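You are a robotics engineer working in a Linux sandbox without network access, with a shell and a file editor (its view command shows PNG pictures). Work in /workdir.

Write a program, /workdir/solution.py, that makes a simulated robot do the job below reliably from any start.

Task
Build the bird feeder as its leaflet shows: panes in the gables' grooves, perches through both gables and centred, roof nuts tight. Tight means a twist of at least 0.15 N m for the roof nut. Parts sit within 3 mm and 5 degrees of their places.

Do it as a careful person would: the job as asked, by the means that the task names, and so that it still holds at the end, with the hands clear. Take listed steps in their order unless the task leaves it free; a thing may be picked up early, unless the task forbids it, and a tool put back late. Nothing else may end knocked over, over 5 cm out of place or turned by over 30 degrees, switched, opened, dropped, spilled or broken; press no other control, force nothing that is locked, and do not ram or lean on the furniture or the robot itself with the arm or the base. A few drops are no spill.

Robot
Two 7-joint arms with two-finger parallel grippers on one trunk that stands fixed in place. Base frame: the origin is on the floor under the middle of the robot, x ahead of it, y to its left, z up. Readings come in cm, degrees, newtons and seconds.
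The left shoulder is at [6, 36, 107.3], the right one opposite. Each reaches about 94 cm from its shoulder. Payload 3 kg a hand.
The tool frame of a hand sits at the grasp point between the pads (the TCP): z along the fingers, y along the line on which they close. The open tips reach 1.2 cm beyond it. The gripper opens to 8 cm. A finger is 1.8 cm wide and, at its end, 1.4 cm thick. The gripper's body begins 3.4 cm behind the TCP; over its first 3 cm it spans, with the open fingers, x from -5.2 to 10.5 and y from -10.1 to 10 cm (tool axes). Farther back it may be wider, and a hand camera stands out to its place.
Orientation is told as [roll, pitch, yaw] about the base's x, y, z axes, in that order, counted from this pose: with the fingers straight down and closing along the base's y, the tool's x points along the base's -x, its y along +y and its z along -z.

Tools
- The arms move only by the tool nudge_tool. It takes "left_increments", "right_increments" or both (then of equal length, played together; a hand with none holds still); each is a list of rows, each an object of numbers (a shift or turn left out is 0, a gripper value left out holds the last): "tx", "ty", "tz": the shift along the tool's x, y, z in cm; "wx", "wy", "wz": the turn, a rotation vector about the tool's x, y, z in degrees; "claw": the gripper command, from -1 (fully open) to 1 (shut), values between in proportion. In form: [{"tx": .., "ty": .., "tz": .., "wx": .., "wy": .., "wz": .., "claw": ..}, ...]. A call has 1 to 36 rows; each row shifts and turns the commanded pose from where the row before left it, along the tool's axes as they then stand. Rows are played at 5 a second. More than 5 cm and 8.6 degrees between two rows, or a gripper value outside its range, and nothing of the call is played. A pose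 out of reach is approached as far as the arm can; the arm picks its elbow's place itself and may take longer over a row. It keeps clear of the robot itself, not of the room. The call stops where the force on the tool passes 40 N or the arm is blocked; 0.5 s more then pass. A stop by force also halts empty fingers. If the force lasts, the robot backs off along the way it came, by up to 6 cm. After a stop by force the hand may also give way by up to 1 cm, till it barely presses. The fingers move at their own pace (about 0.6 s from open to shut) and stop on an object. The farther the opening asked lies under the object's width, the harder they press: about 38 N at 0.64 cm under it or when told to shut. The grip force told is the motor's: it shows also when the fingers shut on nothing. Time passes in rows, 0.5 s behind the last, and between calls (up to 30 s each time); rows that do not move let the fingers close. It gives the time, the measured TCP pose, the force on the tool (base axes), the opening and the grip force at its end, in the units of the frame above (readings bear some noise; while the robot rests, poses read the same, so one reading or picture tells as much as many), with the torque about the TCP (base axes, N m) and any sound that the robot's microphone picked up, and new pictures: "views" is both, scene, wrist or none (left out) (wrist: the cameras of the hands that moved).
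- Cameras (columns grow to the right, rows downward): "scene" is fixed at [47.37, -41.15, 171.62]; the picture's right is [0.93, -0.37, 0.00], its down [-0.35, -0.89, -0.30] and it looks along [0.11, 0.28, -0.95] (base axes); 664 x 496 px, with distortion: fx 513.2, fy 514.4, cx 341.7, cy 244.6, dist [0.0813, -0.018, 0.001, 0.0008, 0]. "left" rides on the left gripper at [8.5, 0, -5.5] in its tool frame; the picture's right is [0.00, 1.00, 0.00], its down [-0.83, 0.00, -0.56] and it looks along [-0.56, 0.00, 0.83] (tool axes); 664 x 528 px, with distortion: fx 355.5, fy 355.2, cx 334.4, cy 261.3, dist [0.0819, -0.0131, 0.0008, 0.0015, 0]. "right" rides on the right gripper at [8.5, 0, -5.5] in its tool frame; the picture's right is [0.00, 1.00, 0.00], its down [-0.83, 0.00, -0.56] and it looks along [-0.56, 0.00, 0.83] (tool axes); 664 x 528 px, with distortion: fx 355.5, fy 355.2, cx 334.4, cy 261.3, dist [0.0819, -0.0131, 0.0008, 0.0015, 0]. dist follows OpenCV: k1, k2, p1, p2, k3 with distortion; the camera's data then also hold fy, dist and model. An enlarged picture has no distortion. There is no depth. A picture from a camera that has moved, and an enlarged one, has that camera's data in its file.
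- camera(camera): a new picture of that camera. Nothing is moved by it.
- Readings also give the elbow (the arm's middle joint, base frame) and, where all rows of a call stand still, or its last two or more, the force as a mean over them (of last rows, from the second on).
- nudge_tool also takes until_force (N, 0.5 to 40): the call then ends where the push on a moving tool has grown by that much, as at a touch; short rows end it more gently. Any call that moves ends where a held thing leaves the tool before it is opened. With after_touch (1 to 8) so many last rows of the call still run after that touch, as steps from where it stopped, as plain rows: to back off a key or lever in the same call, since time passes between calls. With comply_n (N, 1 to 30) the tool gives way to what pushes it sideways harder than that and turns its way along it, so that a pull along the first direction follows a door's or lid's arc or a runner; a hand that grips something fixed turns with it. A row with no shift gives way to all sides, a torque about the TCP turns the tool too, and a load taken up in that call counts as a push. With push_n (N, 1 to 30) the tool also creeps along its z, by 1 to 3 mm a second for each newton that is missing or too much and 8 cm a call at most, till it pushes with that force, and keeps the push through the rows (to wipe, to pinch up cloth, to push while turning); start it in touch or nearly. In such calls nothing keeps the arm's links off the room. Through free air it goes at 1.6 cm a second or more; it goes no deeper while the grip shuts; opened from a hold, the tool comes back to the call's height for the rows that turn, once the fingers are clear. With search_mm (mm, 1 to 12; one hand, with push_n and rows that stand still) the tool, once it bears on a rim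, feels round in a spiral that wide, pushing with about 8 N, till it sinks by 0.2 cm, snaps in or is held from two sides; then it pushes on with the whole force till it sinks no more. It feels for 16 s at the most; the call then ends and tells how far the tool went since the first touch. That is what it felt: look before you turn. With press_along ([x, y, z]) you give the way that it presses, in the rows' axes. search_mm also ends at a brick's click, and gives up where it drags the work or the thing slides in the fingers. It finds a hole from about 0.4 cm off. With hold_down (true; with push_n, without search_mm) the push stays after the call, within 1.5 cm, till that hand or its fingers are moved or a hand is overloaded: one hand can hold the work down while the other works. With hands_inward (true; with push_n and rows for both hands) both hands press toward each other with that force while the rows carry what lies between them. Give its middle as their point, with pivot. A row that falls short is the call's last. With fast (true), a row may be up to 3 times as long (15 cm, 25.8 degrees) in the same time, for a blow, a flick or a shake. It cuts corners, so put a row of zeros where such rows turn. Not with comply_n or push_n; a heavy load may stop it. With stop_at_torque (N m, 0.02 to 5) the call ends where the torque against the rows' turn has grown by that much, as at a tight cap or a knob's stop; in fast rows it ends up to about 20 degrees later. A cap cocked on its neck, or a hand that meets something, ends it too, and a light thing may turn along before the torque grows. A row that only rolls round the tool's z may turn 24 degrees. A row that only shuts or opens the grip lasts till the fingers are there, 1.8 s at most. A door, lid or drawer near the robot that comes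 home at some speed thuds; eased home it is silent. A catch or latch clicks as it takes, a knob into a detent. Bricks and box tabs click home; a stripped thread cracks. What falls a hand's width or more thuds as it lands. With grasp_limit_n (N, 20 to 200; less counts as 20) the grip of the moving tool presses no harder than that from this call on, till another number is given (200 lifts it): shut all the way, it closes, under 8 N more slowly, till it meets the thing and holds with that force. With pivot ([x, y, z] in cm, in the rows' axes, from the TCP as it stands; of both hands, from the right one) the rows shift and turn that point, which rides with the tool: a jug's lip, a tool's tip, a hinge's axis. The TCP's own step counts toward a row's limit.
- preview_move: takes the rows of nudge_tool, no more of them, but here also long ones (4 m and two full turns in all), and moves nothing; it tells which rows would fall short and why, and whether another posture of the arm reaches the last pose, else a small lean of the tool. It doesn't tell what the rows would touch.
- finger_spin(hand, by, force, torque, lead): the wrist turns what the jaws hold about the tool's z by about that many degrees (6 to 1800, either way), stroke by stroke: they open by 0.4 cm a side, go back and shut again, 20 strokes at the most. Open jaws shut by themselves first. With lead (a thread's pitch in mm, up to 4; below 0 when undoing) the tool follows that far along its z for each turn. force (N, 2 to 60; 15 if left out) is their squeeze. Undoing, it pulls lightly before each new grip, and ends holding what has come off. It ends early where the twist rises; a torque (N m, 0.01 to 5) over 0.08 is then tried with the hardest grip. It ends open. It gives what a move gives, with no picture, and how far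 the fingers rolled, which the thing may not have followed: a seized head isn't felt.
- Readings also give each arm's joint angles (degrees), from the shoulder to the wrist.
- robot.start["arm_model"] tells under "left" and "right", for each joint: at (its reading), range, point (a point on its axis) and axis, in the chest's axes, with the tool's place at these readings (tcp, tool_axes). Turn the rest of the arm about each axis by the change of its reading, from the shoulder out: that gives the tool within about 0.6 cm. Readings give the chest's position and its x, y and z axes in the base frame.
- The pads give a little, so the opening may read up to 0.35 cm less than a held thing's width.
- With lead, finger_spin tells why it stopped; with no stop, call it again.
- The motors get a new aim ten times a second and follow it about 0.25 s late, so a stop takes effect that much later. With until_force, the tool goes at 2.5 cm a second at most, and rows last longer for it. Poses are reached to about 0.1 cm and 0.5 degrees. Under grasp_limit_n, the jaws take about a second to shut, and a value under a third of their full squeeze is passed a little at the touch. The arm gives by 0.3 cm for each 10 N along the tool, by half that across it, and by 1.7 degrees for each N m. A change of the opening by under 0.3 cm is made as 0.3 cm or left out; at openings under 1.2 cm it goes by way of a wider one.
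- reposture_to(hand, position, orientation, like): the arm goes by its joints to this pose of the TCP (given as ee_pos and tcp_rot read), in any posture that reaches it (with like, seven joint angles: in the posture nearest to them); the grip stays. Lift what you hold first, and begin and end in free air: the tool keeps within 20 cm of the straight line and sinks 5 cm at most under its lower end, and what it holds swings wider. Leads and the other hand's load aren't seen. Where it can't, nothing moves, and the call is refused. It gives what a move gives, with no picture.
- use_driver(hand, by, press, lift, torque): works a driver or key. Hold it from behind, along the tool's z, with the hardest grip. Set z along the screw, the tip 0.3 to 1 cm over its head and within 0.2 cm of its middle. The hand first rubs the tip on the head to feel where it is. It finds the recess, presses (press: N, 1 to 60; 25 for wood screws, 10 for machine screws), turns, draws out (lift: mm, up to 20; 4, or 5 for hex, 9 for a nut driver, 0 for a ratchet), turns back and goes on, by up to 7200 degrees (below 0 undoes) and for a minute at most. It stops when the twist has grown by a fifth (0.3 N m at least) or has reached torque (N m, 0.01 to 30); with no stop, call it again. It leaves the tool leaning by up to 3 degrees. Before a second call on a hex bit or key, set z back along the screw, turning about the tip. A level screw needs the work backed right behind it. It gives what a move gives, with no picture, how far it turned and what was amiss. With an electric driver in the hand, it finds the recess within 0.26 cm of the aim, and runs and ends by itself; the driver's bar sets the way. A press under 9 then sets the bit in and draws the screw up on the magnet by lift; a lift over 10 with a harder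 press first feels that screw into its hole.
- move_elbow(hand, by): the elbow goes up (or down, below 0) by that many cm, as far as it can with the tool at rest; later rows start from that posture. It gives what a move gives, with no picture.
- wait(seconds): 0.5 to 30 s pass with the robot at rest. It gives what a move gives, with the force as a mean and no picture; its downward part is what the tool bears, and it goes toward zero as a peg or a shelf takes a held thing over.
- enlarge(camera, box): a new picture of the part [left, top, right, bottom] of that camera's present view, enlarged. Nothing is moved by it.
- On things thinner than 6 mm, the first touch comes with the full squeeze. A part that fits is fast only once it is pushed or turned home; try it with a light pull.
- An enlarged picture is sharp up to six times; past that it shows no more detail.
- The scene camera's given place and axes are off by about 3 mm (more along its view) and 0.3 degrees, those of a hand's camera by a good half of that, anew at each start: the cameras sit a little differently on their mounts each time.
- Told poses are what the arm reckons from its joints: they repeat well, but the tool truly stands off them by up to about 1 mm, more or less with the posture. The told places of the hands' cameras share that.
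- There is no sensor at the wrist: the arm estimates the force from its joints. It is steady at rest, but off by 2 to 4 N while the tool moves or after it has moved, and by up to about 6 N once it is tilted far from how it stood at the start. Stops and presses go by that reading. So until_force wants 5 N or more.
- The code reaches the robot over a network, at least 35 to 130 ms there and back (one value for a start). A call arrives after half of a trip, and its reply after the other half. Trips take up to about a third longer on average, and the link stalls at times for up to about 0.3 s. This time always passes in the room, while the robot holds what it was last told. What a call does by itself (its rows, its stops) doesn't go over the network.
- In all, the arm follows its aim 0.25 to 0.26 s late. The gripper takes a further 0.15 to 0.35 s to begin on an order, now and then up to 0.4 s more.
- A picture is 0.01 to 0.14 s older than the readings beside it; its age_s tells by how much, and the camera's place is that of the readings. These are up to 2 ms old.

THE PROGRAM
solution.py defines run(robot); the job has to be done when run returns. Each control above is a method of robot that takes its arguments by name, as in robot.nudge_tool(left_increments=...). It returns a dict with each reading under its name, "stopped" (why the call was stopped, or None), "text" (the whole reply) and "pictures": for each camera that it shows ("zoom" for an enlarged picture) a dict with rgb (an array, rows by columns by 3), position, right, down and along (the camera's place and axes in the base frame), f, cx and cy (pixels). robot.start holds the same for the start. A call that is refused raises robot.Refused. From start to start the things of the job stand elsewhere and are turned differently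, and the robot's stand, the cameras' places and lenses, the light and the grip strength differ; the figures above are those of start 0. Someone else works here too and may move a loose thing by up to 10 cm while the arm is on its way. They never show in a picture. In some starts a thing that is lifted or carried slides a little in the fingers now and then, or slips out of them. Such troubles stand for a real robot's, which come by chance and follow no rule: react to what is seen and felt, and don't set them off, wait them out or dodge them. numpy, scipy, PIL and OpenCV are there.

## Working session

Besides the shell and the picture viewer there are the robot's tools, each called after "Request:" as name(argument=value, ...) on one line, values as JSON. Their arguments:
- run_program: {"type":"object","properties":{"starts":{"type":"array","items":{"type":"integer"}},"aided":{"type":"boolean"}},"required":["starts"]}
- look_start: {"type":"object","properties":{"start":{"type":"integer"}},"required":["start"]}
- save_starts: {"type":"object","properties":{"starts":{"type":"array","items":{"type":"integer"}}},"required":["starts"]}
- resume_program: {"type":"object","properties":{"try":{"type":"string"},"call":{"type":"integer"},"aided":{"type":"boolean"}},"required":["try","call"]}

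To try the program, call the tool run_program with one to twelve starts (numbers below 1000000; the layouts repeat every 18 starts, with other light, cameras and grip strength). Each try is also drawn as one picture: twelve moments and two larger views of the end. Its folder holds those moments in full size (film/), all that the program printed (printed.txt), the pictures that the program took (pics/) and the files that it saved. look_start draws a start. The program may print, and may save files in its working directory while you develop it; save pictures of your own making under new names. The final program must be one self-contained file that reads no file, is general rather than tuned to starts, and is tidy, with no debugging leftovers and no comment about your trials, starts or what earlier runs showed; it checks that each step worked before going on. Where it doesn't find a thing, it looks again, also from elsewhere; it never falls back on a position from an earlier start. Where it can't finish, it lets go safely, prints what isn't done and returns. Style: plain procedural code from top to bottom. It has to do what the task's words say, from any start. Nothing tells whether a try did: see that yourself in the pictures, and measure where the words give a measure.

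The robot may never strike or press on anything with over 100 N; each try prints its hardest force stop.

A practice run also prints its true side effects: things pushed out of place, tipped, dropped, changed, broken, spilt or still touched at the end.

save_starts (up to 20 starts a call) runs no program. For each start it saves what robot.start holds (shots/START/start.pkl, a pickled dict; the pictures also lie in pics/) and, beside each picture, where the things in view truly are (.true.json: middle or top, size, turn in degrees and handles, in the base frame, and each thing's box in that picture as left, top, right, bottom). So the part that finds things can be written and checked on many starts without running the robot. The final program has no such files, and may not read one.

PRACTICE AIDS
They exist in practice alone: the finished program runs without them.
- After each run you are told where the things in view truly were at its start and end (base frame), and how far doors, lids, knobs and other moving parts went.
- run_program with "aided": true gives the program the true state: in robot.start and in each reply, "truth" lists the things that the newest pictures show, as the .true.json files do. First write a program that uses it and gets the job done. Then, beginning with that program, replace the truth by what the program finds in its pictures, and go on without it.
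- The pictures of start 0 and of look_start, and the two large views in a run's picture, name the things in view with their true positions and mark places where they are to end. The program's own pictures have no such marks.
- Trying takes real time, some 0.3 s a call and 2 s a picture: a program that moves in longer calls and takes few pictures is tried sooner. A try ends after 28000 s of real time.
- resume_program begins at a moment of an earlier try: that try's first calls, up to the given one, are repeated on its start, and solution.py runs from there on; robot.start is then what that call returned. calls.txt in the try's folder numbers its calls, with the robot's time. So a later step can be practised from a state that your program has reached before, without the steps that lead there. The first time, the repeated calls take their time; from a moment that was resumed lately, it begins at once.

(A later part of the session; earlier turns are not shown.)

```bash
cd /workdir; sed -n 1,400p p/40_job.py
```

```text
# ---------------------------------------------------------------- the parts, their grips and their seats

TRIES = 12
SLACK = 1.6             # how much wider than a part the jaws come to it
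TIGHT = 0.15            # N m
PITCH, STROKE = 0.1, 110
BAR_TOP = 15.6
THREAD_START, THREAD_LENGTH = 0.36, 1.35    # below a rod's tip: where a nut takes, and where the shank begins
ON_TABLE = (0.4, 0.4, 0.06, 0.1, 0.1, 2.5)
IN_HAND = [(0.3, 0.04, 0.3, 0.3, 3, 0.3), (0.6, 0.12, 0.6, 4, 8, 1.5)]
IN_SEAT = [(0.15, 0.05, 0.3, 1, 1, 0.5)]
IN_EARS = [(along, 0.05, 0.05, 0.1, 0.3, 0.3) for along in (0.08, 0.4, 1.5)]


def grips(width, places, leans=(0,), yaws=(0,)):
    """Grips as (the tool's pose in the part's frame, cost, width), from (x, z, cost), leans and yaws."""
    return [(frame((x, 0, z), (0, 0, yaw)) @ frame(turn=(0, lean, 0)) @ DOWN, cost + abs(lean) / 5, width)
            for x, z, cost in places for lean in leans for yaw in yaws]


def pinches(axis, width, xs, zs):
    """Places where a part may be pinched from any side, as (the axis along which the jaws shut, width, point)."""
    return [(axis, width, (x, 0, z)) for x in sorted({*xs, *np.negative(xs)}) for z in zs]


def seats(places, yaws=(0, 180)):
    return [[frame(place, (0, 0, yaw)) for yaw in yaws] for place in places]


# entry: how far before its seat a part first meets the feeder; short: how far before it the hand lets go;
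# sinks: how much lower it comes to rest; grips: those with which it can be brought to its seat
PARTS = {
    'floor': {'grips': grips(0.6, [(ROD_X, 14.3, 0)], (0, -15, 15), (90, 270)) + grips(0.6, [(ROD_X, 14.3, 1)], (0, -15, 15), (0, 180)),
              'pinches': []},
    'ramp': {'entry': ROD_TOP - 2, 'short': 6.8, 'grips': grips(3.4, [(-1.45, 1.4, 0), (-1.45, 1.65, 1)]),
             'pinches': pinches(1, 3.4, (0, 2.5, 4, 5.2), [0.6]) + pinches(2, 2, (0, 2.5, 5.2), [1]), 'seats': seats([(0, 0, 2)])},
    'fence': {'entry': 1.2, 'short': 0, 'grips': grips(0.6, [(0, 3.8, 0), (0, 2.8, -1)]),
              'pinches': pinches(2, 3.15, (0, 1.2, 2.4, 3.6, 4.6), [1.64]) + pinches(1, 0.6, (0, 2.4, 4.6), (0.9, 1.64, 2.4)),
              'seats': seats([(0, 4.6, 0.8), (0, -4.6, 0.8)])},
    'gable': {'entry': 1.1, 'short': 0,
              'grips': [grip for s, yaw in ((1, 0), (-1, 180)) for grip in
                        grips(1.2, [(-3.9 * s, 9.2, 0)], (0, -10, -20, -30, -40, -50), (yaw,))
                        + grips(1.2, [(3.9 * s, 9.2, 1)], (0, 10, 20, 30, 40, 50), (yaw,))],
              'pinches': pinches(2, 3.4, [6.45], [2.9]) + pinches(1, 1.2, [6.2], [2.9]) + pinches(1, 1.2, [4], (6.5, 9))
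              + pinches(1, 1.2, (0, 2.5), (1.2, 10)),
              'seats': seats([(6.8, 0, 0.9)], (90,)) + seats([(-6.8, 0, 0.9)], (-90,))},
    'pane': {'entry': 7.6, 'short': 0, 'grips': grips(0.3, [(0, 6.4, 0)], (0, -10, 10, 20)),
             'pinches': pinches(2, 7, (0, 0.9, 1.8, 2.7, 3.6, 4.5, 5.5), [3.5]) + pinches(1, 0.3, (0, 2.8, 5.6), (0.9, 3.5, 6.1)),
             'seats': seats([(0, 2.6, 4.38), (0, -2.6, 4.38)])},
    'perch': {'entry': 16.9, 'short': 2.6, 'sinks': 0.08, 'grips': grips(0.9, [(8.3, 0, 0), (8.3, 0.82, 1)], yaws=(0, 180)),
              'pinches': pinches(1, 0.9, (0, 2, 4, 6, 8.3), [0]),
              'seats': [[frame((0, 6.4 * s, 3.78), (-roll * s, 0, 0)) @ HALF_TURN for roll in (4, 8, 14)] for s in (1, -1)]},
    'roof': {'entry': 3.8, 'short': 0, 'grips': grips(1.8, [(0, 5.3, 0)]),
             'pinches': pinches(1, 1.8, (0, 3, 6, 8.5), [4.6]), 'seats': seats([(0, 0, 9.6)])},
    'bar': {'entry': ROD_TOP - 14.8, 'short': 0, 'grips': grips(1.6, [(0, 1.38, 0)]),
            'pinches': pinches(1, 1.6, (0, 3, 4.7), [0.4]) + pinches(2, 0.8, (3, 4.7), [0.4]) + pinches(0, 2.8, [0], [2.4]),
            'seats': seats([(0, 0, 14.8)])},
    'nut': {'entry': 0, 'short': 0, 'sinks': ROD_TOP - BAR_TOP, 'grips': grips(2.2, [(0, 1.9, 0)]),
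            'pinches': pinches(1, 2.2, [0], [1.25]), 'seats': seats([(ROD_X, 0, ROD_TOP), (-ROD_X, 0, ROD_TOP)], (STROKE / 2,))},
}
STEPS = ['ramp', 'fence 1', 'fence 2', 'gable 1', 'gable 2', 'pane 1', 'pane 2', 'perch 1', 'perch 2', 'roof', 'bar',
         'nut 1', 'nut 2']
LAST_CHECKS = ['nut 1', 'perch 1', 'perch 2']      # tightening the other nut may have disturbed these
SMALL = ['bar', 'nut 1', 'nut 2']
FOR_GOOD, UPRIGHT, AS_IT_LIES = range(3)            # how well a part is put aside


def part_of(name):
    return PARTS[kind_of(name)]


def feeder():
    return ['floor'] + list(riders('floor'))


def loose(but=None):
    """The small parts that are known to lie about."""
    return [name for name in SMALL if name in WORLD and name not in feeder() + [but]]


def finished_feeder(site):
    """The poses of all parts of a feeder that stands at this site."""
    places = {f'{kind} {i}': seat[0] for kind, part in PARTS.items() for i, seat in enumerate(part.get('seats', ()), 7)}
    return {'floor 7': site, **{name: site @ seat for name, seat in places.items()}}


# ---------------------------------------------------------------- finding

def first_places():
    """The parts that come in the rack and on the rest, each with its holder and its pose there."""
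    places = {name: ('rack', frame((x, 0, 0.68 if 'gable' in name else 0.6), (0, 0, 90))) for name, x in RACK_SLOTS.items()}
    return {**places, 'perch 1': ('rest', frame((0, 2.1, 1.61))), 'perch 2': ('rest', frame((0, -2.1, 1.61)))}


def riders(holder):
    """The parts that stand in or on a thing, with their poses in its frame."""
    stored = {name: place for name, (other, place) in STORED.items() if other == holder}
    return {**SEATED, **stored} if holder == 'floor' else stored


def lose(name):
    """Notes that a thing is to be looked for, first of all near its last place."""
    LOST[name] = middle_of(name, WORLD[name])[:3, 3]
    STORED.pop(name, None)


def groups():
    """What is to be seen on the table: each group maps names to poses in a frame on the table top."""
    names = ['rack', 'rest', 'floor'] + sorted(STEPS, key=lambda name: name != 'roof')
    away = list(SEATED) + list(STORED) + [name for name, _ in HELD.values()]
    return [{name: frame((0, 0, 0.45 * (kind_of(name) == 'perch'))), **riders(name)} for name in names if name not in away]


def overview(places):
    """Pictures of the table from high above, one for each (hand, x, y)."""
    pictures = []
    for hand, x, y in places:
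        if abs(reading(OTHER[hand], 'ee_pos')[1] - y) < 38:
            park(OTHER[hand])
        travel(hand, frame((x, y, 114), (0, 12, 0)) @ DOWN, opening=8, exactly=False)
        raise_elbow(hand)
        pictures.append(dict(with_colours(snapshot(hand)), place=(hand, x, y)))
        if (hand, x, y) in BEFORE:
            pictures[-1]['changed'] = changes(pictures[-1], BEFORE[hand, x, y])
    return pictures


def try_pose(group, pose, pictures):
    """Fits a group near a pose; gives the share of its edges that was found and the poses of all things."""
    start = {**WORLD, **{name: pose @ place for name, place in group.items()}}
    poses, found, _ = fit(pictures, [(list(group), frame(pose[:3, 3]), (0.5, 0.5, 0.03, 0.05, 0.05, 3))], start)
    return np.mean(sorted(found.values())[-6:]), poses


def still_there(group, pictures):
    """Whether the pictures show a group where it was last seen; its poses are brought up to date."""
    name = next(iter(group))
    if name not in WORLD or name in LOST:
        return False
    share, poses = try_pose(group, at_rest(name, WORLD[name]) @ inv(group[name]), pictures)
    if share > 0.52:
        WORLD.update(poses)
    return share > 0.52


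def close_views(name, pose):
    """Pictures of a part's surroundings from its left, from the front and from its right."""
    middle, pictures = middle_of(name, pose)[:3, 3], []
    around = middle + block(-1, 1, -1, 1, -0.3, 0.3) * (2 + np.ptp(shape_of(name)['corners'], axis=0).max() / 2)
    for bearing in (100, 180, 260):
        view = viewpoint((*middle[:2], max(middle[2], TABLE + 2)), bearing, 60, 33)
        hand = nearest_hand(view[None])
        park(OTHER[hand])
        travel(hand, within_reach(hand, view), opening=8, exactly=False)
        pictures.append(with_colours(snapshot(hand, around)))
    return pictures


def look_alikes(name, pose):
    """The poses of a part that may be mistaken for this one."""
    centre = frame(shape_of(name)['middle'])
    poses = list(pose @ centre @ frame(turn=180 * np.eye(4, 3, -1)) @ inv(centre))
    if kind_of(name) == 'nut':
        attitudes = [(0, 0), (0, 180)] + [(yaw, 90) for yaw in range(0, 360, 15)]
        poses += [middle_of(name, pose) @ frame(turn=(0, 0, yaw)) @ frame(turn=(0, pitch, 0)) @ inv(centre)
                  for yaw, pitch in attitudes]
    return [pose for pose in poses if kind_of(name) != 'fence' or pose[2, 2] > -0.5]


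def likely_places(name, pictures, sightings):
    """Points where a missing part may be: where things have changed or have its colour, and under where it fell."""
    places = changed_places(name, pictures)
    clusters = [(middle_of(name, pose)[:3, 3], 0.8, len(places) // 8 + 20) for pose in sightings]
    clusters += [((*LOST[name][:2], TABLE + 4), 2.5, len(places) // 2 + 50)] if name in LOST else []
    places = np.vstack([places] + [at + RANDOM.normal(size=(count, 3)) * spread for at, spread, count in clusters])
    for other, pose in WORLD.items():
        if kind_of(other) == kind_of(name) == 'nut':
            places = places[np.linalg.norm(places - pose[:3, 3], axis=1) > 4]
    return places


def find_tumbled(name, pictures, sightings, last):
    """Looks for a part that may lie any way up, and then at the likeliest places from close by."""
    places, visited = likely_places(name, pictures, sightings), []
    guesses = sightings + [pose @ frame((x, 0, 0)) for pose in last for x in (0, -1, 1, -2, 2, -3, 3)]
    guesses += improved(name, pictures, any_way_up(name, places)) if len(places) else []
    for pose, share in ranked_fits(name, pictures, guesses):
        middle = middle_of(name, pose)[:3, 3]
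        if share > 0.4 and len(visited) < 3 and all(np.linalg.norm(middle - other) > 3 for other in visited):
            visited.append(middle)
            views, near = close_views(name, pose), middle + RANDOM.normal(size=(500, 3)) * 0.7
            pose, _ = ranked_fits(name, views, [pose] + improved(name, views, any_way_up(name, near)))[0]
            pose, share = ranked_fits(name, views, look_alikes(name, pose))[0]
            if share > (0.5 if kind_of(name) == 'pane' else 0.62):
                bodies = [([name], middle_of(name, pose), (0.05, 0.05, 0.05, 0.5, 0.5, 0.5))]
                bodies += [([holder, *riders(holder)], WORLD[holder], np.divide(ON_TABLE, 2))
                           for holder in ('floor', 'rack') if holder in WORLD]
                poses = fit(views, bodies, {**WORLD, name: pose})[0]
                return {**poses, name: at_rest(name, poses[name])}
    return None


def find(group, pictures):
    """Looks for a group all over the table and notes its poses; tells whether it was found."""
    last = {name: WORLD.pop(name) for name in group if name in WORLD}
    name, results = next(iter(group)), []
    for colour, pose in likely_poses(group, pictures):
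        pose = pose @ HALF_TURN if name == 'floor' and pose[0, 0] < 0 else pose
        if colour > 0.25 and all(apart(pose, other)[0] > 1.5 for other in WORLD.values()):
            share, poses = try_pose(group, pose, pictures)
            results.append(((share > 0.6) * share * (0.5 + colour), poses))
    merit, result = max(results, key=lambda entry: entry[0], default=(0, None))
    result = result if merit else None
    if BEFORE and len(group) == 1 and kind_of(name) in PARTS:
        result = find_tumbled(name, pictures, [poses[name] for _, poses in results], last.values())
    WORLD.update(result or last)
    return result is not None


OVERVIEWS = [[('left', 60, 8), ('right', 60, -36)], [('right', 64, -16)], [('left', 52, -4), ('right', 66, -46)]]


def survey(needed):
    """Checks that everything lies where it was last seen, and looks for what does not.

    A small part that stays hidden is no hindrance until it is needed.
    """
    missing, seen = [group for group in groups() if not HELD or 'floor' in group], []
    for places in OVERVIEWS:
        if missing:
            pictures = overview(places)
            seen += pictures
            if 'top' not in STATE:
                map_table(pictures)
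            missing = [group for group in missing if not still_there(group, pictures)]
            missing = [group for group in missing if not find(group, pictures)]
            missing = [group for group in missing if list(group) not in (['rack'], ['rest'])]
    for name in (next(iter(group)) for group in missing):
        if name in needed or name not in SMALL:
            raise Trouble(f'the {kind_of(name)} is not to be found')
        WORLD.pop(name, None)
    if not HELD:
        LOST.clear()
        BEFORE.clear()
        BEFORE.update({picture['place']: picture for picture in seen})
        map_clutter(seen)


def refine(hand, names):
    """Corrects the pose of a group of things from a new picture; tells whether it is still there."""
    poses, found, _ = fit([snapshot(hand, corners_of(names), (0.02, 0.04))], [(names, frame(WORLD[names[0]][:3, 3]), ON_TABLE)])
    if max(found.values()) > 0.5:
        WORLD.update(poses)
    return max(found.values()) > 0.5


def calibrate(hand):
    """Finds how the hand's camera sits on its mount by looking at the floor with the wrist turned four ways."""
    park(OTHER[hand])
    centre, pictures = WORLD['floor'][:3, 3], []
    bearing = posture(hand, raised(WORLD['floor'], 20) @ DOWN)[1]
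    for twist, aside in ((85, 3), (-5, -3), (-95, 3), (-185, -3)):
        pose = frame(centre + (0, 0, 20.5), (0, 0, bearing + SIDE[hand] * twist)) @ frame((-2, aside, 0)) @ DOWN
        travel(hand, within_reach(hand, pose), opening=8)
        pictures.append(dict(snapshot(hand, corners_of(['floor'])), station=hand))
    poses, found, offsets = fit(pictures, [(feeder(), WORLD['floor'], (0.5, 0.5, 0.04, 0.08, 0.08, 3))],
                                reaches=(0.7, 0.5, 0.35, 0.25, 0.18, 0.12, 0.08, 0.08))
    if found['floor'] < 0.6:
        raise Trouble('the floor is not where it was put')
    WORLD.update(poses)
    MOUNT[hand] = offsets[hand]


# ---------------------------------------------------------------- planning

def turns_of(name):
    """The turns about the vertical that leave a thing as it is."""
    return frame(turn=np.outer({'gable': [0], 'nut': range(0, 360, 20)}.get(kind_of(name), [0, 180]), (0, 0, 1)))


def can_be_had(name, options, most=np.inf):
    """Those ways to take a part that a hand reaches and has room for, cheapest first; only one of each family.

    A way has the tool's pose in the part's frame when it comes ('take') and once the jaws are shut ('grip').
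    """
    poses = WORLD[name] @ np.array([option['take'] for option in options] + [frame()])
    everything, others = obstacles(), obstacles([name])
    points = everything[np.linalg.norm(everything - WORLD[name][:3, 3], axis=1) < 30]
    failed = sum(3 * (np.linalg.norm((poses - pose)[:, :3, 1:] * (3, 3, 1), axis=(1, 2)) < 1.5) for pose in MISSED.get(name, ()))
    costs = {hand: strain(hand, poses) + np.abs(poses[:, 1, 3] - 36 * SIDE[hand]) / 40 + failed for hand in HANDS}
    cheapest = np.minimum(*costs.values())[:-1] + [option['cost'] for option in options]
    ways, families = [], set()
    for i in np.argsort(cheapest)[:np.isfinite(cheapest).sum()]:
        option, family = options[i], options[i].get('family', i)
        if family not in families and len(families) < most and over_table(poses[i], option['opening']):
            room = clearance(poses[i], option['opening'], points, 12 * option['up'])
            caught = np.all(np.abs(carry(inv(poses[i]), others) + (0, 0, 1.1)) < (0.9, option['opening'] / 2, 2.3), axis=1)
            if room > 0.12 and not caught.any():
                families.add(family)
                ways += [dict(option, hand=hand, cost=option['cost'] + cost[i] + 6 * max(0.7 - room, 0))
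                         for hand, cost in costs.items() if cost[i] < np.inf and arm_room(hand, poses[i], everything) > 0]
    return sorted(ways, key=lambda way: way['cost'])


def upward(pose):
    """The steepest way in which the jaws can leave a pose without moving across their gap."""
    return unit((0, 0, 1) - pose[2, 1] * pose[:3, 1])


def usual_ways(name):
    """Ways to take a part with one of its own grips. At the edge of reach the jaws may come a little tilted."""
    tilts = (0,) if kind_of(name) in ('floor', 'nut') else (0, -2.5, 2.5, -5, 5) + (-7.5, 7.5) * (name not in STORED)
    return can_be_had(name, [{'take': turn @ frame(turn=(tilt, 0, 0)) @ grip, 'grip': grip, 'cost': cost + 2 * abs(tilt),
                              'width': width, 'opening': width + SLACK + 2 * abs(np.radians(tilt)) * grip[2, 3],
                              'up': upward(WORLD[name] @ turn @ grip)}
                             for grip, cost, width in part_of(name)['grips'] for turn in turns_of(name) for tilt in tilts
                             if (WORLD[name] @ turn @ grip)[2, 2] < -0.4])


def around(axis, point, step):
    """Poses of the tool at a point that shut along an axis, from all sides and with the camera either way."""
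    jaws = frame(point, [(0, 0, 90), (0, 0, 0), (90, 0, 0)][axis])
    return [jaws @ frame(turn=(0, angle, 0)) @ turn for angle in range(0, 360, step) for turn in (frame(), HALF_TURN)]


def other_ways(name):
    """Ways to pinch a part however it lies. Jaws that come askew turn it as they shut, unless they hold it by its rim."""
    options, spins = [], turns_of(name)[:9] if kind_of(name) == 'nut' else [frame()]
    skews = [(0, 0)] + [(tilt, 0) for tilt in (-8, 8, -16, 16, -24, 24)] + [(0, yaw) for yaw in (-12, 12, -25, 25)]
    for (axis, width, point), (s, spin), (tilt, yaw) in itertools.product(part_of(name)['pinches'], enumerate(spins), skews):
        skew, slant, by_rim = frame(turn=(tilt, 0, yaw)), np.radians(abs(tilt + yaw)), width > 2.5 and tilt != 0
        opening = 1.2 + (width if by_rim else width / np.cos(slant) + 1.8 * np.tan(slant))
        depths = [(frame((0, 0, reach - 1.2 + by_rim * width / 2 * np.sin(slant))), 2 * (1.2 - reach))
                  for reach in (1.2, 0.6, 0.36, 0.22, 0.1) if reach + by_rim * width * np.sin(slant) < 2]
        for side, jaws in enumerate(around(axis, point, 15)) if opening < 8.3 else ():
            pose = WORLD[name] @ spin @ jaws @ skew
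            if pose[2, 2] < -0.45 and abs(pose[2, 1]) < 0.65:
                cost = abs(point[0]) / 5 + (abs(tilt) + abs(yaw) / 2) / 4 + 8 * (1 + pose[2, 2])
                options += [{'take': spin @ jaws @ skew @ depth, 'grip': jaws @ skew @ depth if by_rim else jaws @ depth,
                             'cost': cost + shallow, 'width': width, 'opening': min(opening, 8), 'up': upward(pose),
                             'family': (axis, s, side), 'pinch': True} for depth, shallow in depths]
    return can_be_had(name, options, 24)


def plan(name, ways, goals, approach=(0, 0, 12), short=0):
    """The best of the ways to take a thing for bringing it to one of the goal poses, or None if there is none."""
    options, points, rooms, best = [], obstacles([name]), {}, {'cost': np.inf}
    for way in ways:
        ends = shifted(np.array(goals), short * unit(np.array(approach))) @ way['grip']
        costs = strain(way['hand'], ends) + strain(way['hand'], shifted(ends, approach) if approach[2] < 1 else ends)
        if 'up' in way:
            costs += np.abs(posture(way['hand'], ends)[2] - posture(way['hand'], WORLD[name] @ way['take'])[2]) / 300
        options += [dict(way, cost=way['cost'] + costs[j], goal=j, end=ends[j])
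                    for j in np.nonzero((costs < np.inf) & over_table(ends, way['width'] + SLACK))[0]]
    for option in sorted(options, key=lambda option: option['cost']):
        if option['cost'] < best['cost']:
            key = option['end'].tobytes()
            rooms[key] = rooms.get(key) or clearance(option['end'], min(option['width'] + SLACK, 8), points, approach)
            option['cost'] += 6 * max(0.7 - rooms[key], 0) if rooms[key] > 0.12 else np.inf
            best = min(best, option, key=lambda option: option['cost'])
    return best if best['cost'] < np.inf else None


def room_map(points):
    """For each cell of the table the distance to the nearest of the points, seen from above."""
    free = np.ones(GRID.shape[:2], np.uint8)
    cells = np.clip(np.rint((points[:, :2] - GRID[0, 0, :2]) / CELL).astype(int), 0, np.array(free.shape) - 1)
    free[tuple(cells.T)] = 0
    return cv2.distanceTransform(cv2.erode(free, np.ones((2, 2))), cv2.DIST_L2, 5) * CELL


def least(room, poses, points):
    """The least value of a map of the table under the points, for each of many poses."""
    return lookup(room, ((carry(poses, points)[..., :2] - GRID[0, 0, :2]) / CELL)[..., ::-1]).min(axis=-1)


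def patch(x0, x1, y0, y1, z=0.0):
    return np.array([(x, y, z) for x in np.linspace(x0, x1, int(x1 - x0) + 2) for y in np.linspace(y0, y1, int(y1 - y0) + 2)])


def in_the_way(name, sites):
    return least(room_map(carry(WORLD[name], shape_of(name)['cloud'])), sites, patch(-8.5, 8.5, -5.7, 5.7)) < 1.2


def choose_site():
    """Where to build: pointing at the robot, so that the perches go in from the front, and in both arms' reach."""
    cells = GRID[::2, ::2][STATE['rim'][::2, ::2] > 8]
    sites = np.concatenate([frame(cells, (0, 0, yaw)) for yaw in (0, -8, 8, -16, 16)])
    sites = sites[least(STATE['rim'], sites, patch(-8.5, 8.5, -5.7, 5.7)) > 1.2]
    points = obstacles(['floor', 'ramp'] + SMALL)
    fixed = room_map(points)
    room = np.minimum(least(fixed, sites, patch(-9.5, 9.5, -7.5, 7.5)), least(fixed, sites, patch(-28, -9, -8, 8)) + 2)
    tall = room_map(points[points[:, 2] > TABLE + 7.7])
    room = np.minimum(room, least(tall, sites, patch(-3.5, 3.5, -15, 15)) + 0.5)
    cost = np.where(room > 0.7, np.maximum(4 - room, 0) ** 2, np.inf) + np.abs(np.degrees(sites[:, 1, 0])) / 6
    for hand in HANDS:
        for place in ((6.8, 3.9 * SIDE[hand], 10), (0, -4.6 * SIDE[hand], 5), (4.4, 0, 18)):
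            cost += np.maximum(posture(hand, sites @ frame(place) @ DOWN)[0] - 67.5, 0) ** 2
    for name in loose() + ['ramp']:
```

```bash
cd /workdir; sed -n 401,780p p/40_job.py
```

```text
        cost[in_the_way(name, sites)] += (6 if name == 'ramp' else 1) if usual_ways(name) or other_ways(name) else np.inf
    if not np.isfinite(cost).any():
        raise Trouble('there is no room to build')
    return sites[np.argmin(cost)]


def fit_for_later(name, pose, site, margin=0.0):
    """Whether a small part that lies at this pose is out of the way and can be taken once the feeder stands."""
    local = carry(inv(site) @ pose, shape_of(name)['cloud'])
    if pose[2, 2] < 0.9 or np.any((np.abs(local[:, 1]) < 8.6 + margin) & (local[:, 0] < 10.6 + margin)
                                  & ((local[:, 0] > -10.6 - margin) | (local[:, 2] > 2.2))):
        return False
    later = {other: place for other, place in WORLD.items() if other in SMALL + ['rack', 'rest'] and other != name}
    later.update(finished_feeder(site))
    for x in (-ROD_X, ROD_X):       # tightening the first nut turns the feeder about that nut's rod
        later[f'roof {x}'] = later['roof 7'] @ frame((x, 0, 0), (0, 0, -12)) @ frame((-x, 0, 0))
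    points = obstacles(poses=later)
    grip, _, width = part_of(name)['grips'][0]
    return any(strain(hand, take) < 6 - 5 * margin and arm_room(hand, take, points) > 0.5 + margin
               and clearance(take, width + SLACK, points) > 0.6 + margin for take in pose @ turns_of(name) @ grip for hand in HANDS)


def free_spots(name, site):
    """Free places for a small part outside the floor's site, the roomiest near by first."""
    cells = GRID[::2, ::2][STATE['rim'][::2, ::2] > 1.5]
    yaws = (0,) if kind_of(name) == 'nut' else (0, 45, 90, 135)
    spots = np.concatenate([frame(cells, (0, 0, yaw)) for yaw in yaws])
    size = np.abs(shape_of(name)['corners']).max(axis=0)
    points = np.vstack([obstacles([name]), carry(site, patch(-9.5, 9.5, -7.5, 7.5))])
    room = np.minimum(least(room_map(points), spots, patch(-size[0], size[0], -size[1], size[1])),
                      least(STATE['rim'], spots, patch(-size[0], size[0], -size[1], size[1])))
    cost = np.maximum(3.5 - room, 0) ** 2 + np.linalg.norm(spots[:, :3, 3] - site[:3, 3], axis=1) / 12
    return spots[[i for i in np.argsort(cost) if room[i] > 1.0]]


# ---------------------------------------------------------------- taking and putting down

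def holding(hand):
    return GAPS[hand][0] < reading(hand, 'finger_gap') < GAPS[hand][1]


def shut_on(hand, width, pinch=False):
    """Shuts the jaws; tells whether they hold something of about that width."""
    set_opening(hand, 0)
    GAPS[hand] = (max(width - 0.25 - 0.7 * pinch, 0.43 * width), min(width + 0.25 + 0.9 * pinch, 1.4 * width))
    return holding(hand)


def expect_held(hand):
    if not holding(hand):
        raise Trouble(f'the {kind_of(HELD[hand][0])} is not in the hand')


def take(name, choice):
    """Looks at the thing from close above, grips it and lifts it a little."""
    hand, up = choice['hand'], choice['up']
    park(OTHER[hand])
    travel(hand, within_reach(hand, shifted(WORLD[name] @ choice['take'], 7 * up)), opening=choice['opening'])
    if not refine(hand, feeder() if name == 'floor' else [name]):
        lose(name)
        raise Trouble(f'the {kind_of(name)} is not where it was')
    goal = WORLD[name] @ choice['take']
    MISSED.setdefault(name, []).append(goal)
    if not (glide(hand, shifted(goal, 2.4 * up)) or play(hand, [shifted(goal, d * up) for d in np.linspace(2.2, 0, 10)], until_force=9)):
        settle(hand, goal, 0.4 * up, 0.08)
    elif apart(tool(hand), goal)[0] > 0.3:
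        glide(hand, within_reach(hand, shifted(goal, 7 * up)))
        raise Trouble(f'the hand met something on its way to the {kind_of(name)}')
    shut_on(hand, choice['width'], 'pinch' in choice)
    HELD[hand], STATE['taken from'] = (name, inv(choice['grip'])), WORLD[name]
    STORED.pop(name, None)
    expect_held(hand)
    MISSED[name].pop()
    glide(hand, within_reach(hand, shifted(tool(hand), 3 * up)), 0.6)
    expect_held(hand)


def let_go(hand, slack=SLACK):
    set_opening(hand, min(reading(hand, 'finger_gap') + 0.1 + slack, 8))
    HELD.pop(hand, None)


def finish_errand():
    """Does with the held thing what it was taken for."""
    while HELD:
        action, hand, goal = STATE['errand']
        park(OTHER[hand])
        action(hand, goal)


def put_down(hand, pose):
    """Sets what the hand holds down on the table and withdraws."""
    name, grip = HELD[hand]
    goal = pose @ inv(grip)
    travel(hand, raised(goal, 2))
    play(hand, list(frame(np.outer(np.arange(1.8, -0.15, -0.15), (0, 0, 1))) @ goal), until_force=7)
    let_go(hand)
    WORLD[name] = pose
    glide(hand, within_reach(hand, raised(goal, 7)))
    if pose[2, 2] < 0.99 or not refine(hand, [name]):
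        lose(name)
        raise Trouble(f'the {kind_of(name)} does not stand where it was put')


def lay_down(hand, slots=()):
    """Puts what the hand holds into one of the slots, or else on a free stretch of the table."""
    name, grip = HELD[hand]
    cells, cloud = GRID[::4, ::4][STATE['rim'][::4, ::4] > 3], shape_of(name)['cloud'][::3]
    spots = np.concatenate([frame(cells, (0, 0, yaw)) @ DOWN @ grip for yaw in range(0, 360, 45)])
    spots[:, 2, 3] += 0.1 - lowest(name, spots)
    room = least(np.minimum(room_map(obstacles([name])), STATE['rim']), spots, cloud)
    spots = spots[np.argsort(strain(hand, spots @ inv(grip)) - 2 * np.minimum(room, 5))[:40]]
    way = {'hand': hand, 'grip': inv(grip), 'width': reading(hand, 'finger_gap'), 'cost': 0}
    for goals in (slots, spots):
        choice = len(goals) and plan(name, [way], goals)
        if choice:
            return put_down(hand, goals[choice['goal']])
    raise Trouble(f'there is no room to put the {kind_of(name)} down')


def move_aside(name, site, at_least):
    """Puts a small part out of the way, if possible upright and where it can stay; tells whether it did.

    A nut that has tumbled is let go at a slant from which it falls upright, or first laid on its side.
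    """
    ways, pitches, pose = usual_ways(name) + other_ways(name), [0], WORLD[name]
    if kind_of(name) == 'nut' and pose[2, 2] < 0.9:
        pitches = [15, -15] if pose[2, 2] > -0.5 else [90, -90, 105, -105]
    standing = frame(turn=np.outer(pitches, (0, 1, 0)))
    lying = [frame(turn=(0, 0, -yaw_of(pose))) @ inv(middle_of(name, pose)) @ pose]
    spots = free_spots(name, site) if ways else []
    for level in range(UPRIGHT if name == 'ramp' else FOR_GOOD, at_least + 1):
        tried = []
        for spot in spots:
            if len(tried) < 150 and all(max(apart(spot, other)) > 1.9 for other in tried):
                tried.append(spot)
                goals = [spot @ turn @ attitude for turn in turns_of(name)
                         for attitude in (lying if level == AS_IT_LIES else standing)]
                goals = [raised(goal, -lowest(name, goal)) for goal in goals]
                choice = (level > FOR_GOOD or fit_for_later(name, spot, site, 0.4)) and plan(name, ways, goals)
                if choice:
                    STATE['errand'] = put_down, choice['hand'], goals[choice['goal']]
                    take(name, choice)
                    finish_errand()
                    return True
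    return False


@contextlib.contextmanager
def supposing(poses):
    """For planning: the things lie at these poses, and those without one are gone."""
    known = dict(WORLD)
    WORLD.clear()
    WORLD.update({name: pose for name, pose in {**known, **poses}.items() if pose is not None})
    yield
    WORLD.update(known)


def ways_out(name):
    """Shifts over the table that would let a part be pinched, then those that would at least give it more room."""
    pose, shape, points = WORLD[name], shape_of(name), obstacles([name])
    middle, cloud = middle_of(name, pose), carry(pose, shape['cloud'])
    room, near = np.minimum(room_map(points), STATE['rim'] + 1), points[np.linalg.norm(points - middle[:3, 3], axis=1) < 26]

    def gain(shift):
        stretch = min(posture(hand, shifted(middle, shift) @ DOWN)[0] for hand in HANDS)
        spare = lookup(room, ((cloud[:, :2] + shift[:2] - GRID[0, 0, :2]) / CELL)[:, ::-1])
        return np.minimum(spare, 4).mean() - max(stretch - 66, 0) / 5 - np.linalg.norm(shift) / 50

    def sunk(shift):
        local = carry(inv(shifted(pose, shift)), near)
        return np.sum((local @ shape['hull'][:, :3].T + shape['hull'][:, 3]).max(axis=1) < -0.15)

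    shifts, now, stuck = [], gain(np.zeros(3)), sunk(np.zeros(3))
    for direction in frame(turn=np.outer(range(0, 360, 10), (0, 0, 1)))[:, :3, 0]:
        for shift in np.outer(np.arange(1, 18, 0.5), direction):
            if sunk(shift) > stuck + 4 or least(STATE['rim'], shifted(middle, shift), np.zeros((1, 3))) < 3.5:
                break
            shifts.append(shift)
    tried, freeing = [], []
    for shift in sorted(shifts, key=gain, reverse=True):
        if len(tried) < 16 and all(np.linalg.norm(shift - other) > 2 for other in tried):
            tried.append(shift)
            with supposing({name: shifted(pose, shift)}):
                freeing += [shift] * any(way['cost'] < 9 for way in other_ways(name))
    return freeing + [shift for shift in tried if gain(shift) > now + 0.15]


def fingertip_poses(name, points, count=4000):
    """Hands and poses with which the shut fingertips bear on the top of a part, the best few."""
    cloud, starts = carry(WORLD[name], shape_of(name)['cloud']), []
    spots = 0.8 * cloud[RANDOM.integers(len(cloud), size=count)] + 0.2 * cloud.mean(axis=0)
    tops = np.array([cloud[np.argmax(cloud[:, 2] - 3 * np.linalg.norm(cloud[:, :2] - spot[:2], axis=1))] for spot in spots])
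    leans, yaws = RANDOM.uniform(-32, 32, (count, 3)) * (1, 1, 0), RANDOM.uniform(-180, 180, (count, 1)) * (0, 0, 1)
    lean = np.linalg.norm(leans, axis=1)
    poses = frame(tops, leans) @ frame(turn=yaws) @ DOWN @ frame(np.outer(1.2 + lean / 60, (0, 0, -1)))
    costs = np.array([strain(hand, poses) for hand in HANDS]) + np.linalg.norm(tops - cloud.mean(axis=0), axis=1) + lean / 10
    for side, i in zip(*np.unravel_index(np.argsort(costs, axis=None)[:2000], costs.shape)):
        if costs[side, i] < 18 and len(starts) < 30 and clearance(poses[i], 0, points) > 0.3:
            starts += [(HANDS[side], poses[i])] * int(arm_room(HANDS[side], poses[i], points) > 0)
    return starts


def stroke(name, hand, start, shift, **press):
    """Moves a part along with the shut fingertips; it has to be looked for afterwards."""
    park(OTHER[hand])
    travel(hand, within_reach(hand, raised(start, 3)), opening=0)
    play(hand, [raised(start, height) for height in np.arange(2.8, -1 if press else -0.1, -0.2)], until_force=6)
    glide(hand, shifted(tool(hand), shift), 0.4, **press)
    glide(hand, within_reach(hand, raised(tool(hand), 6)))
    WORLD[name] = shifted(WORLD[name], shift)
    lose(name)


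def shove(name):
    """Pushes a part that lies on the rack along its ribs, so that an end sticks out; tells whether it did."""
    rack, everything, others = WORLD['rack'], obstacles(), obstacles([name])
    cloud = carry(inv(rack) @ WORLD[name], shape_of(name)['cloud'])
    onward = np.sign(cloud[:, 1].mean())
    for side, length, lean, yaw, aside, hand in itertools.product((onward, -onward), (4.5, 3.5, 2.5), (0, -20, 20), (0, 180),
                                                                  (0, -0.3, 0.3, -0.6, 0.6), HANDS):
        end_face = cloud[side * cloud[:, 1] < np.min(side * cloud[:, 1]) + 0.7]
        x, y, z = end_face[:, 0].mean() + aside, end_face[:, 1].mean() - 2.3 * side, max(end_face[:, 2].min() + 0.3, 1.2)
        start = rack @ frame((x, y, z), (0, lean, 0)) @ frame((0, 0, 1.2), (0, 0, yaw)) @ DOWN
        shift = side * length * rack[:3, 1]
        if (max(strain(hand, start), strain(hand, shifted(start, shift))) < 8 and arm_room(hand, start, others) > 0
                and min(clearance(start, 0, everything), clearance(shifted(start, shift), 0, others, -shift)) > 0.2):
            stroke(name, hand, start, shift)
            return True
    return False


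def drag(name):
    """Draws a part that is hemmed in toward more room, with the fingertips pressed on it; tells whether it did."""
    x, y, _ = carry(inv(WORLD['rack']), middle_of(name, WORLD[name])[None, :3, 3])[0]
    if lowest(name, WORLD[name]) > 0.35 and abs(x) < 14 and abs(y) < 6:
        return shove(name)
    points = obstacles([name])
    points = points[np.linalg.norm(points - WORLD[name][:3, 3], axis=1) < 40]
    with supposing(dict.fromkeys(loose(name))):
        shifts, fixed = ways_out(name), obstacles([name])
    for shift, (hand, start) in itertools.product(shifts, fingertip_poses(name, points)):
        end, goal = shifted(start, shift), shifted(WORLD[name], shift)
        if strain(hand, end) < 8 and clearance(end, 0, fixed, -shift) > 0.3 and arm_room(hand, end, fixed) > 0:
            swept = np.vstack([carry(shifted(goal, -part * shift), shape_of(name)['cloud']) for part in (0, 0.3, 0.6)])
            for small in loose(name):
                if least(room_map(swept), WORLD[small], shape_of(small)['cloud']) < 1:
                    move_aside(small, middle_of(name, goal), AS_IT_LIES)
            stroke(name, hand, start, shift, push_n=7, press_along=list(-start[2, :3]))
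            return True
    return False


def clear_away(name, site):
    if not move_aside(name, site, AS_IT_LIES):
        raise Trouble(f'the {kind_of(name)} ' + ('had to be drawn out first' if drag(name) else 'cannot be cleared away'))


def on_top(name):
    """Whether a part has come to lie on the floor of the feeder or on what stands there."""
    return lowest(name, WORLD[name]) > 1 and in_the_way(name, WORLD['floor'])


def set_up_floor():
    """Clears the building site and stands the floor on it."""
    site = choose_site()
    for name in loose() + ['ramp']:
        if in_the_way(name, site) or on_top(name):
            clear_away(name, site)
    goals = [site, site @ HALF_TURN]
    choice = plan('floor', usual_ways('floor'), goals)
    if not choice:
        raise Trouble('the floor is out of reach')
    if not any(np.all(np.less(apart(WORLD['floor'], goal), (1.5, 5))) for goal in goals):
        STATE['errand'] = put_down, choice['hand'], goals[choice['goal']]
        take('floor', choice)
        finish_errand()
    if WORLD['floor'][0, 0] < 0:
        WORLD['floor'] = WORLD['floor'] @ HALF_TURN


# ---------------------------------------------------------------- assembling

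def side_view(hand, names, steep=False):
    """A picture of the things by a hand that stands off to its own side of the feeder."""
    points = corners_of(names)
    bearing, elevation, distance = (120, 55, 48) if steep else (95, 30, 42)
    pose = viewpoint((points.min(axis=0) + points.max(axis=0)) / 2, SIDE[hand] * bearing, elevation, distance)
    if apart(tool(hand), pose)[0] > 4:
        travel(hand, pose, opening=8, exactly=False)
    return snapshot(hand, points)


def measure(hand):
    """Measures the held part and the feeder against each other."""
    name = HELD[hand][0]
    pictures = [snapshot(hand, corners_of([name] + feeder()), (0.02, 0.04))]
    for steep in (True, False) if kind_of(name) in ('perch', 'roof') else (False,):
        pictures.append(aligned(side_view(OTHER[hand], [name] + feeder(), steep), feeder() + [name]))
    poses, found, _ = surest_fit(pictures, name, tool(hand), IN_HAND, (feeder(), WORLD['floor'], ON_TABLE))
    if min(found[name], found['floor']) < 0.45:
        raise Trouble(f'the {kind_of(name)} and the feeder are not where they should be')
    WORLD.update(poses)
    HELD[hand] = name, inv(tool(hand)) @ poses[name]


def way_out(name):
    """The direction in which a part leaves its seat."""
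    return -WORLD['floor'][:3, 0] if kind_of(name) == 'perch' else np.array([0, 0, 1.0])


def before_seat(hand, seat, distance):
    """The tool's pose that holds its part at this distance before the seat."""
    name, grip = HELD[hand]
    return shifted(WORLD['floor'] @ seat, distance * way_out(name)) @ inv(grip)


def line_up(hand, seat):
    name = HELD[hand][0]
    hover = part_of(name)['entry'] + 0.7
    travel(hand, before_seat(hand, seat, hover + 0.5))
    for _ in range(3):
        measure(hand)
        distance, angle = apart(tool(hand), before_seat(hand, seat, hover + 0.5))
        if distance < 0.3 and angle < 1.5:
            break
        settle(hand, before_seat(hand, seat, hover + 0.5), 0.4 * way_out(name))
    settle(hand, before_seat(hand, seat, hover - 0.3), 0.4 * way_out(name))


def pushes_feeder(hand, poses):
    """Goes through the poses a few at a time while the other hand watches; stops if the feeder gives way."""
    places = []
    for first in range(0, len(poses) + 10, 10):
        picture = snapshot(OTHER[hand], corners_of(feeder()), (0.02, 0.04))
        places.append(fit([picture], [(feeder(), WORLD['floor'], (1, 0.4, 0.1, 0.1, 0.1, 2.5))])[0]['floor'])
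        if apart(places[0], places[-1])[0] > 0.45:
            return True
        if play(hand, poses[first:first + 10], until_force=8):
            break
    return False


def slide_home(hand, seat):
    """Slides the part in until it bears; gives the distance that is left."""
    name = HELD[hand][0]
    entry, short = part_of(name)['entry'], part_of(name)['short']
    step = entry - THREAD_LENGTH if kind_of(name) in ('ramp', 'roof', 'bar') else np.inf
    left, end, poses = entry + 0.4, short or -0.25, []
    while left > end:
        circle = np.zeros(3)
        if abs(left - step) < 0.16:     # small circles ease the holes over the step below the rods' threads
            left, angle = left - 0.006, 0.7 * len(poses)
            circle = (0.09 + 0.03 * np.sin(angle / 2.5)) * np.array([np.cos(angle), np.sin(angle), 0])
        else:
            left -= 0.14 if left > entry - 1.4 or left < end + 0.9 else 0.45
        poses.append(shifted(before_seat(hand, seat, max(left, end)), circle))
    if kind_of(name) != 'perch':
        play(hand, poses, until_force=8)
    elif pushes_feeder(hand, poses):
        return np.inf
    return (tool(hand)[:3, 3] - before_seat(hand, seat, short)[:3, 3]) @ way_out(name)


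def off_seat(name):
    """How far a part lies off its seat, in the seat's axes, as both hands' cameras see it from the sides."""
    pictures = [side_view(hand, feeder()) for hand in sorted(HANDS, key=lambda h: reading(h, 'ee_pos')[2])]
    others = [other for other in feeder() if other != name]
    WORLD.update(fit(pictures, [(feeder(), WORLD['floor'], (0.5, 0.5, 0.06, 0.1, 0.1, 6))])[0])
    pictures = [aligned(picture, feeder()) for picture in pictures]
    spreads = IN_EARS if kind_of(name) == 'perch' else IN_SEAT
    poses, found, _ = surest_fit(pictures, name, WORLD[name], spreads, (others, WORLD['floor'], np.divide(ON_TABLE, 4)))
    if found['floor'] < 0.35:
        raise Trouble('the feeder is not where it was')
    offset = inv(poses['floor'] @ SEATED[name]) @ poses[name]
    if found[name] < (0.55 if kind_of(name) == 'perch' else 0.35) or abs(offset[0, 3]) > 0.8:
        SEATED.pop(name)
        lose(name)
        raise Trouble(f'the {kind_of(name)} is not seen in its seat')
    return offset
```

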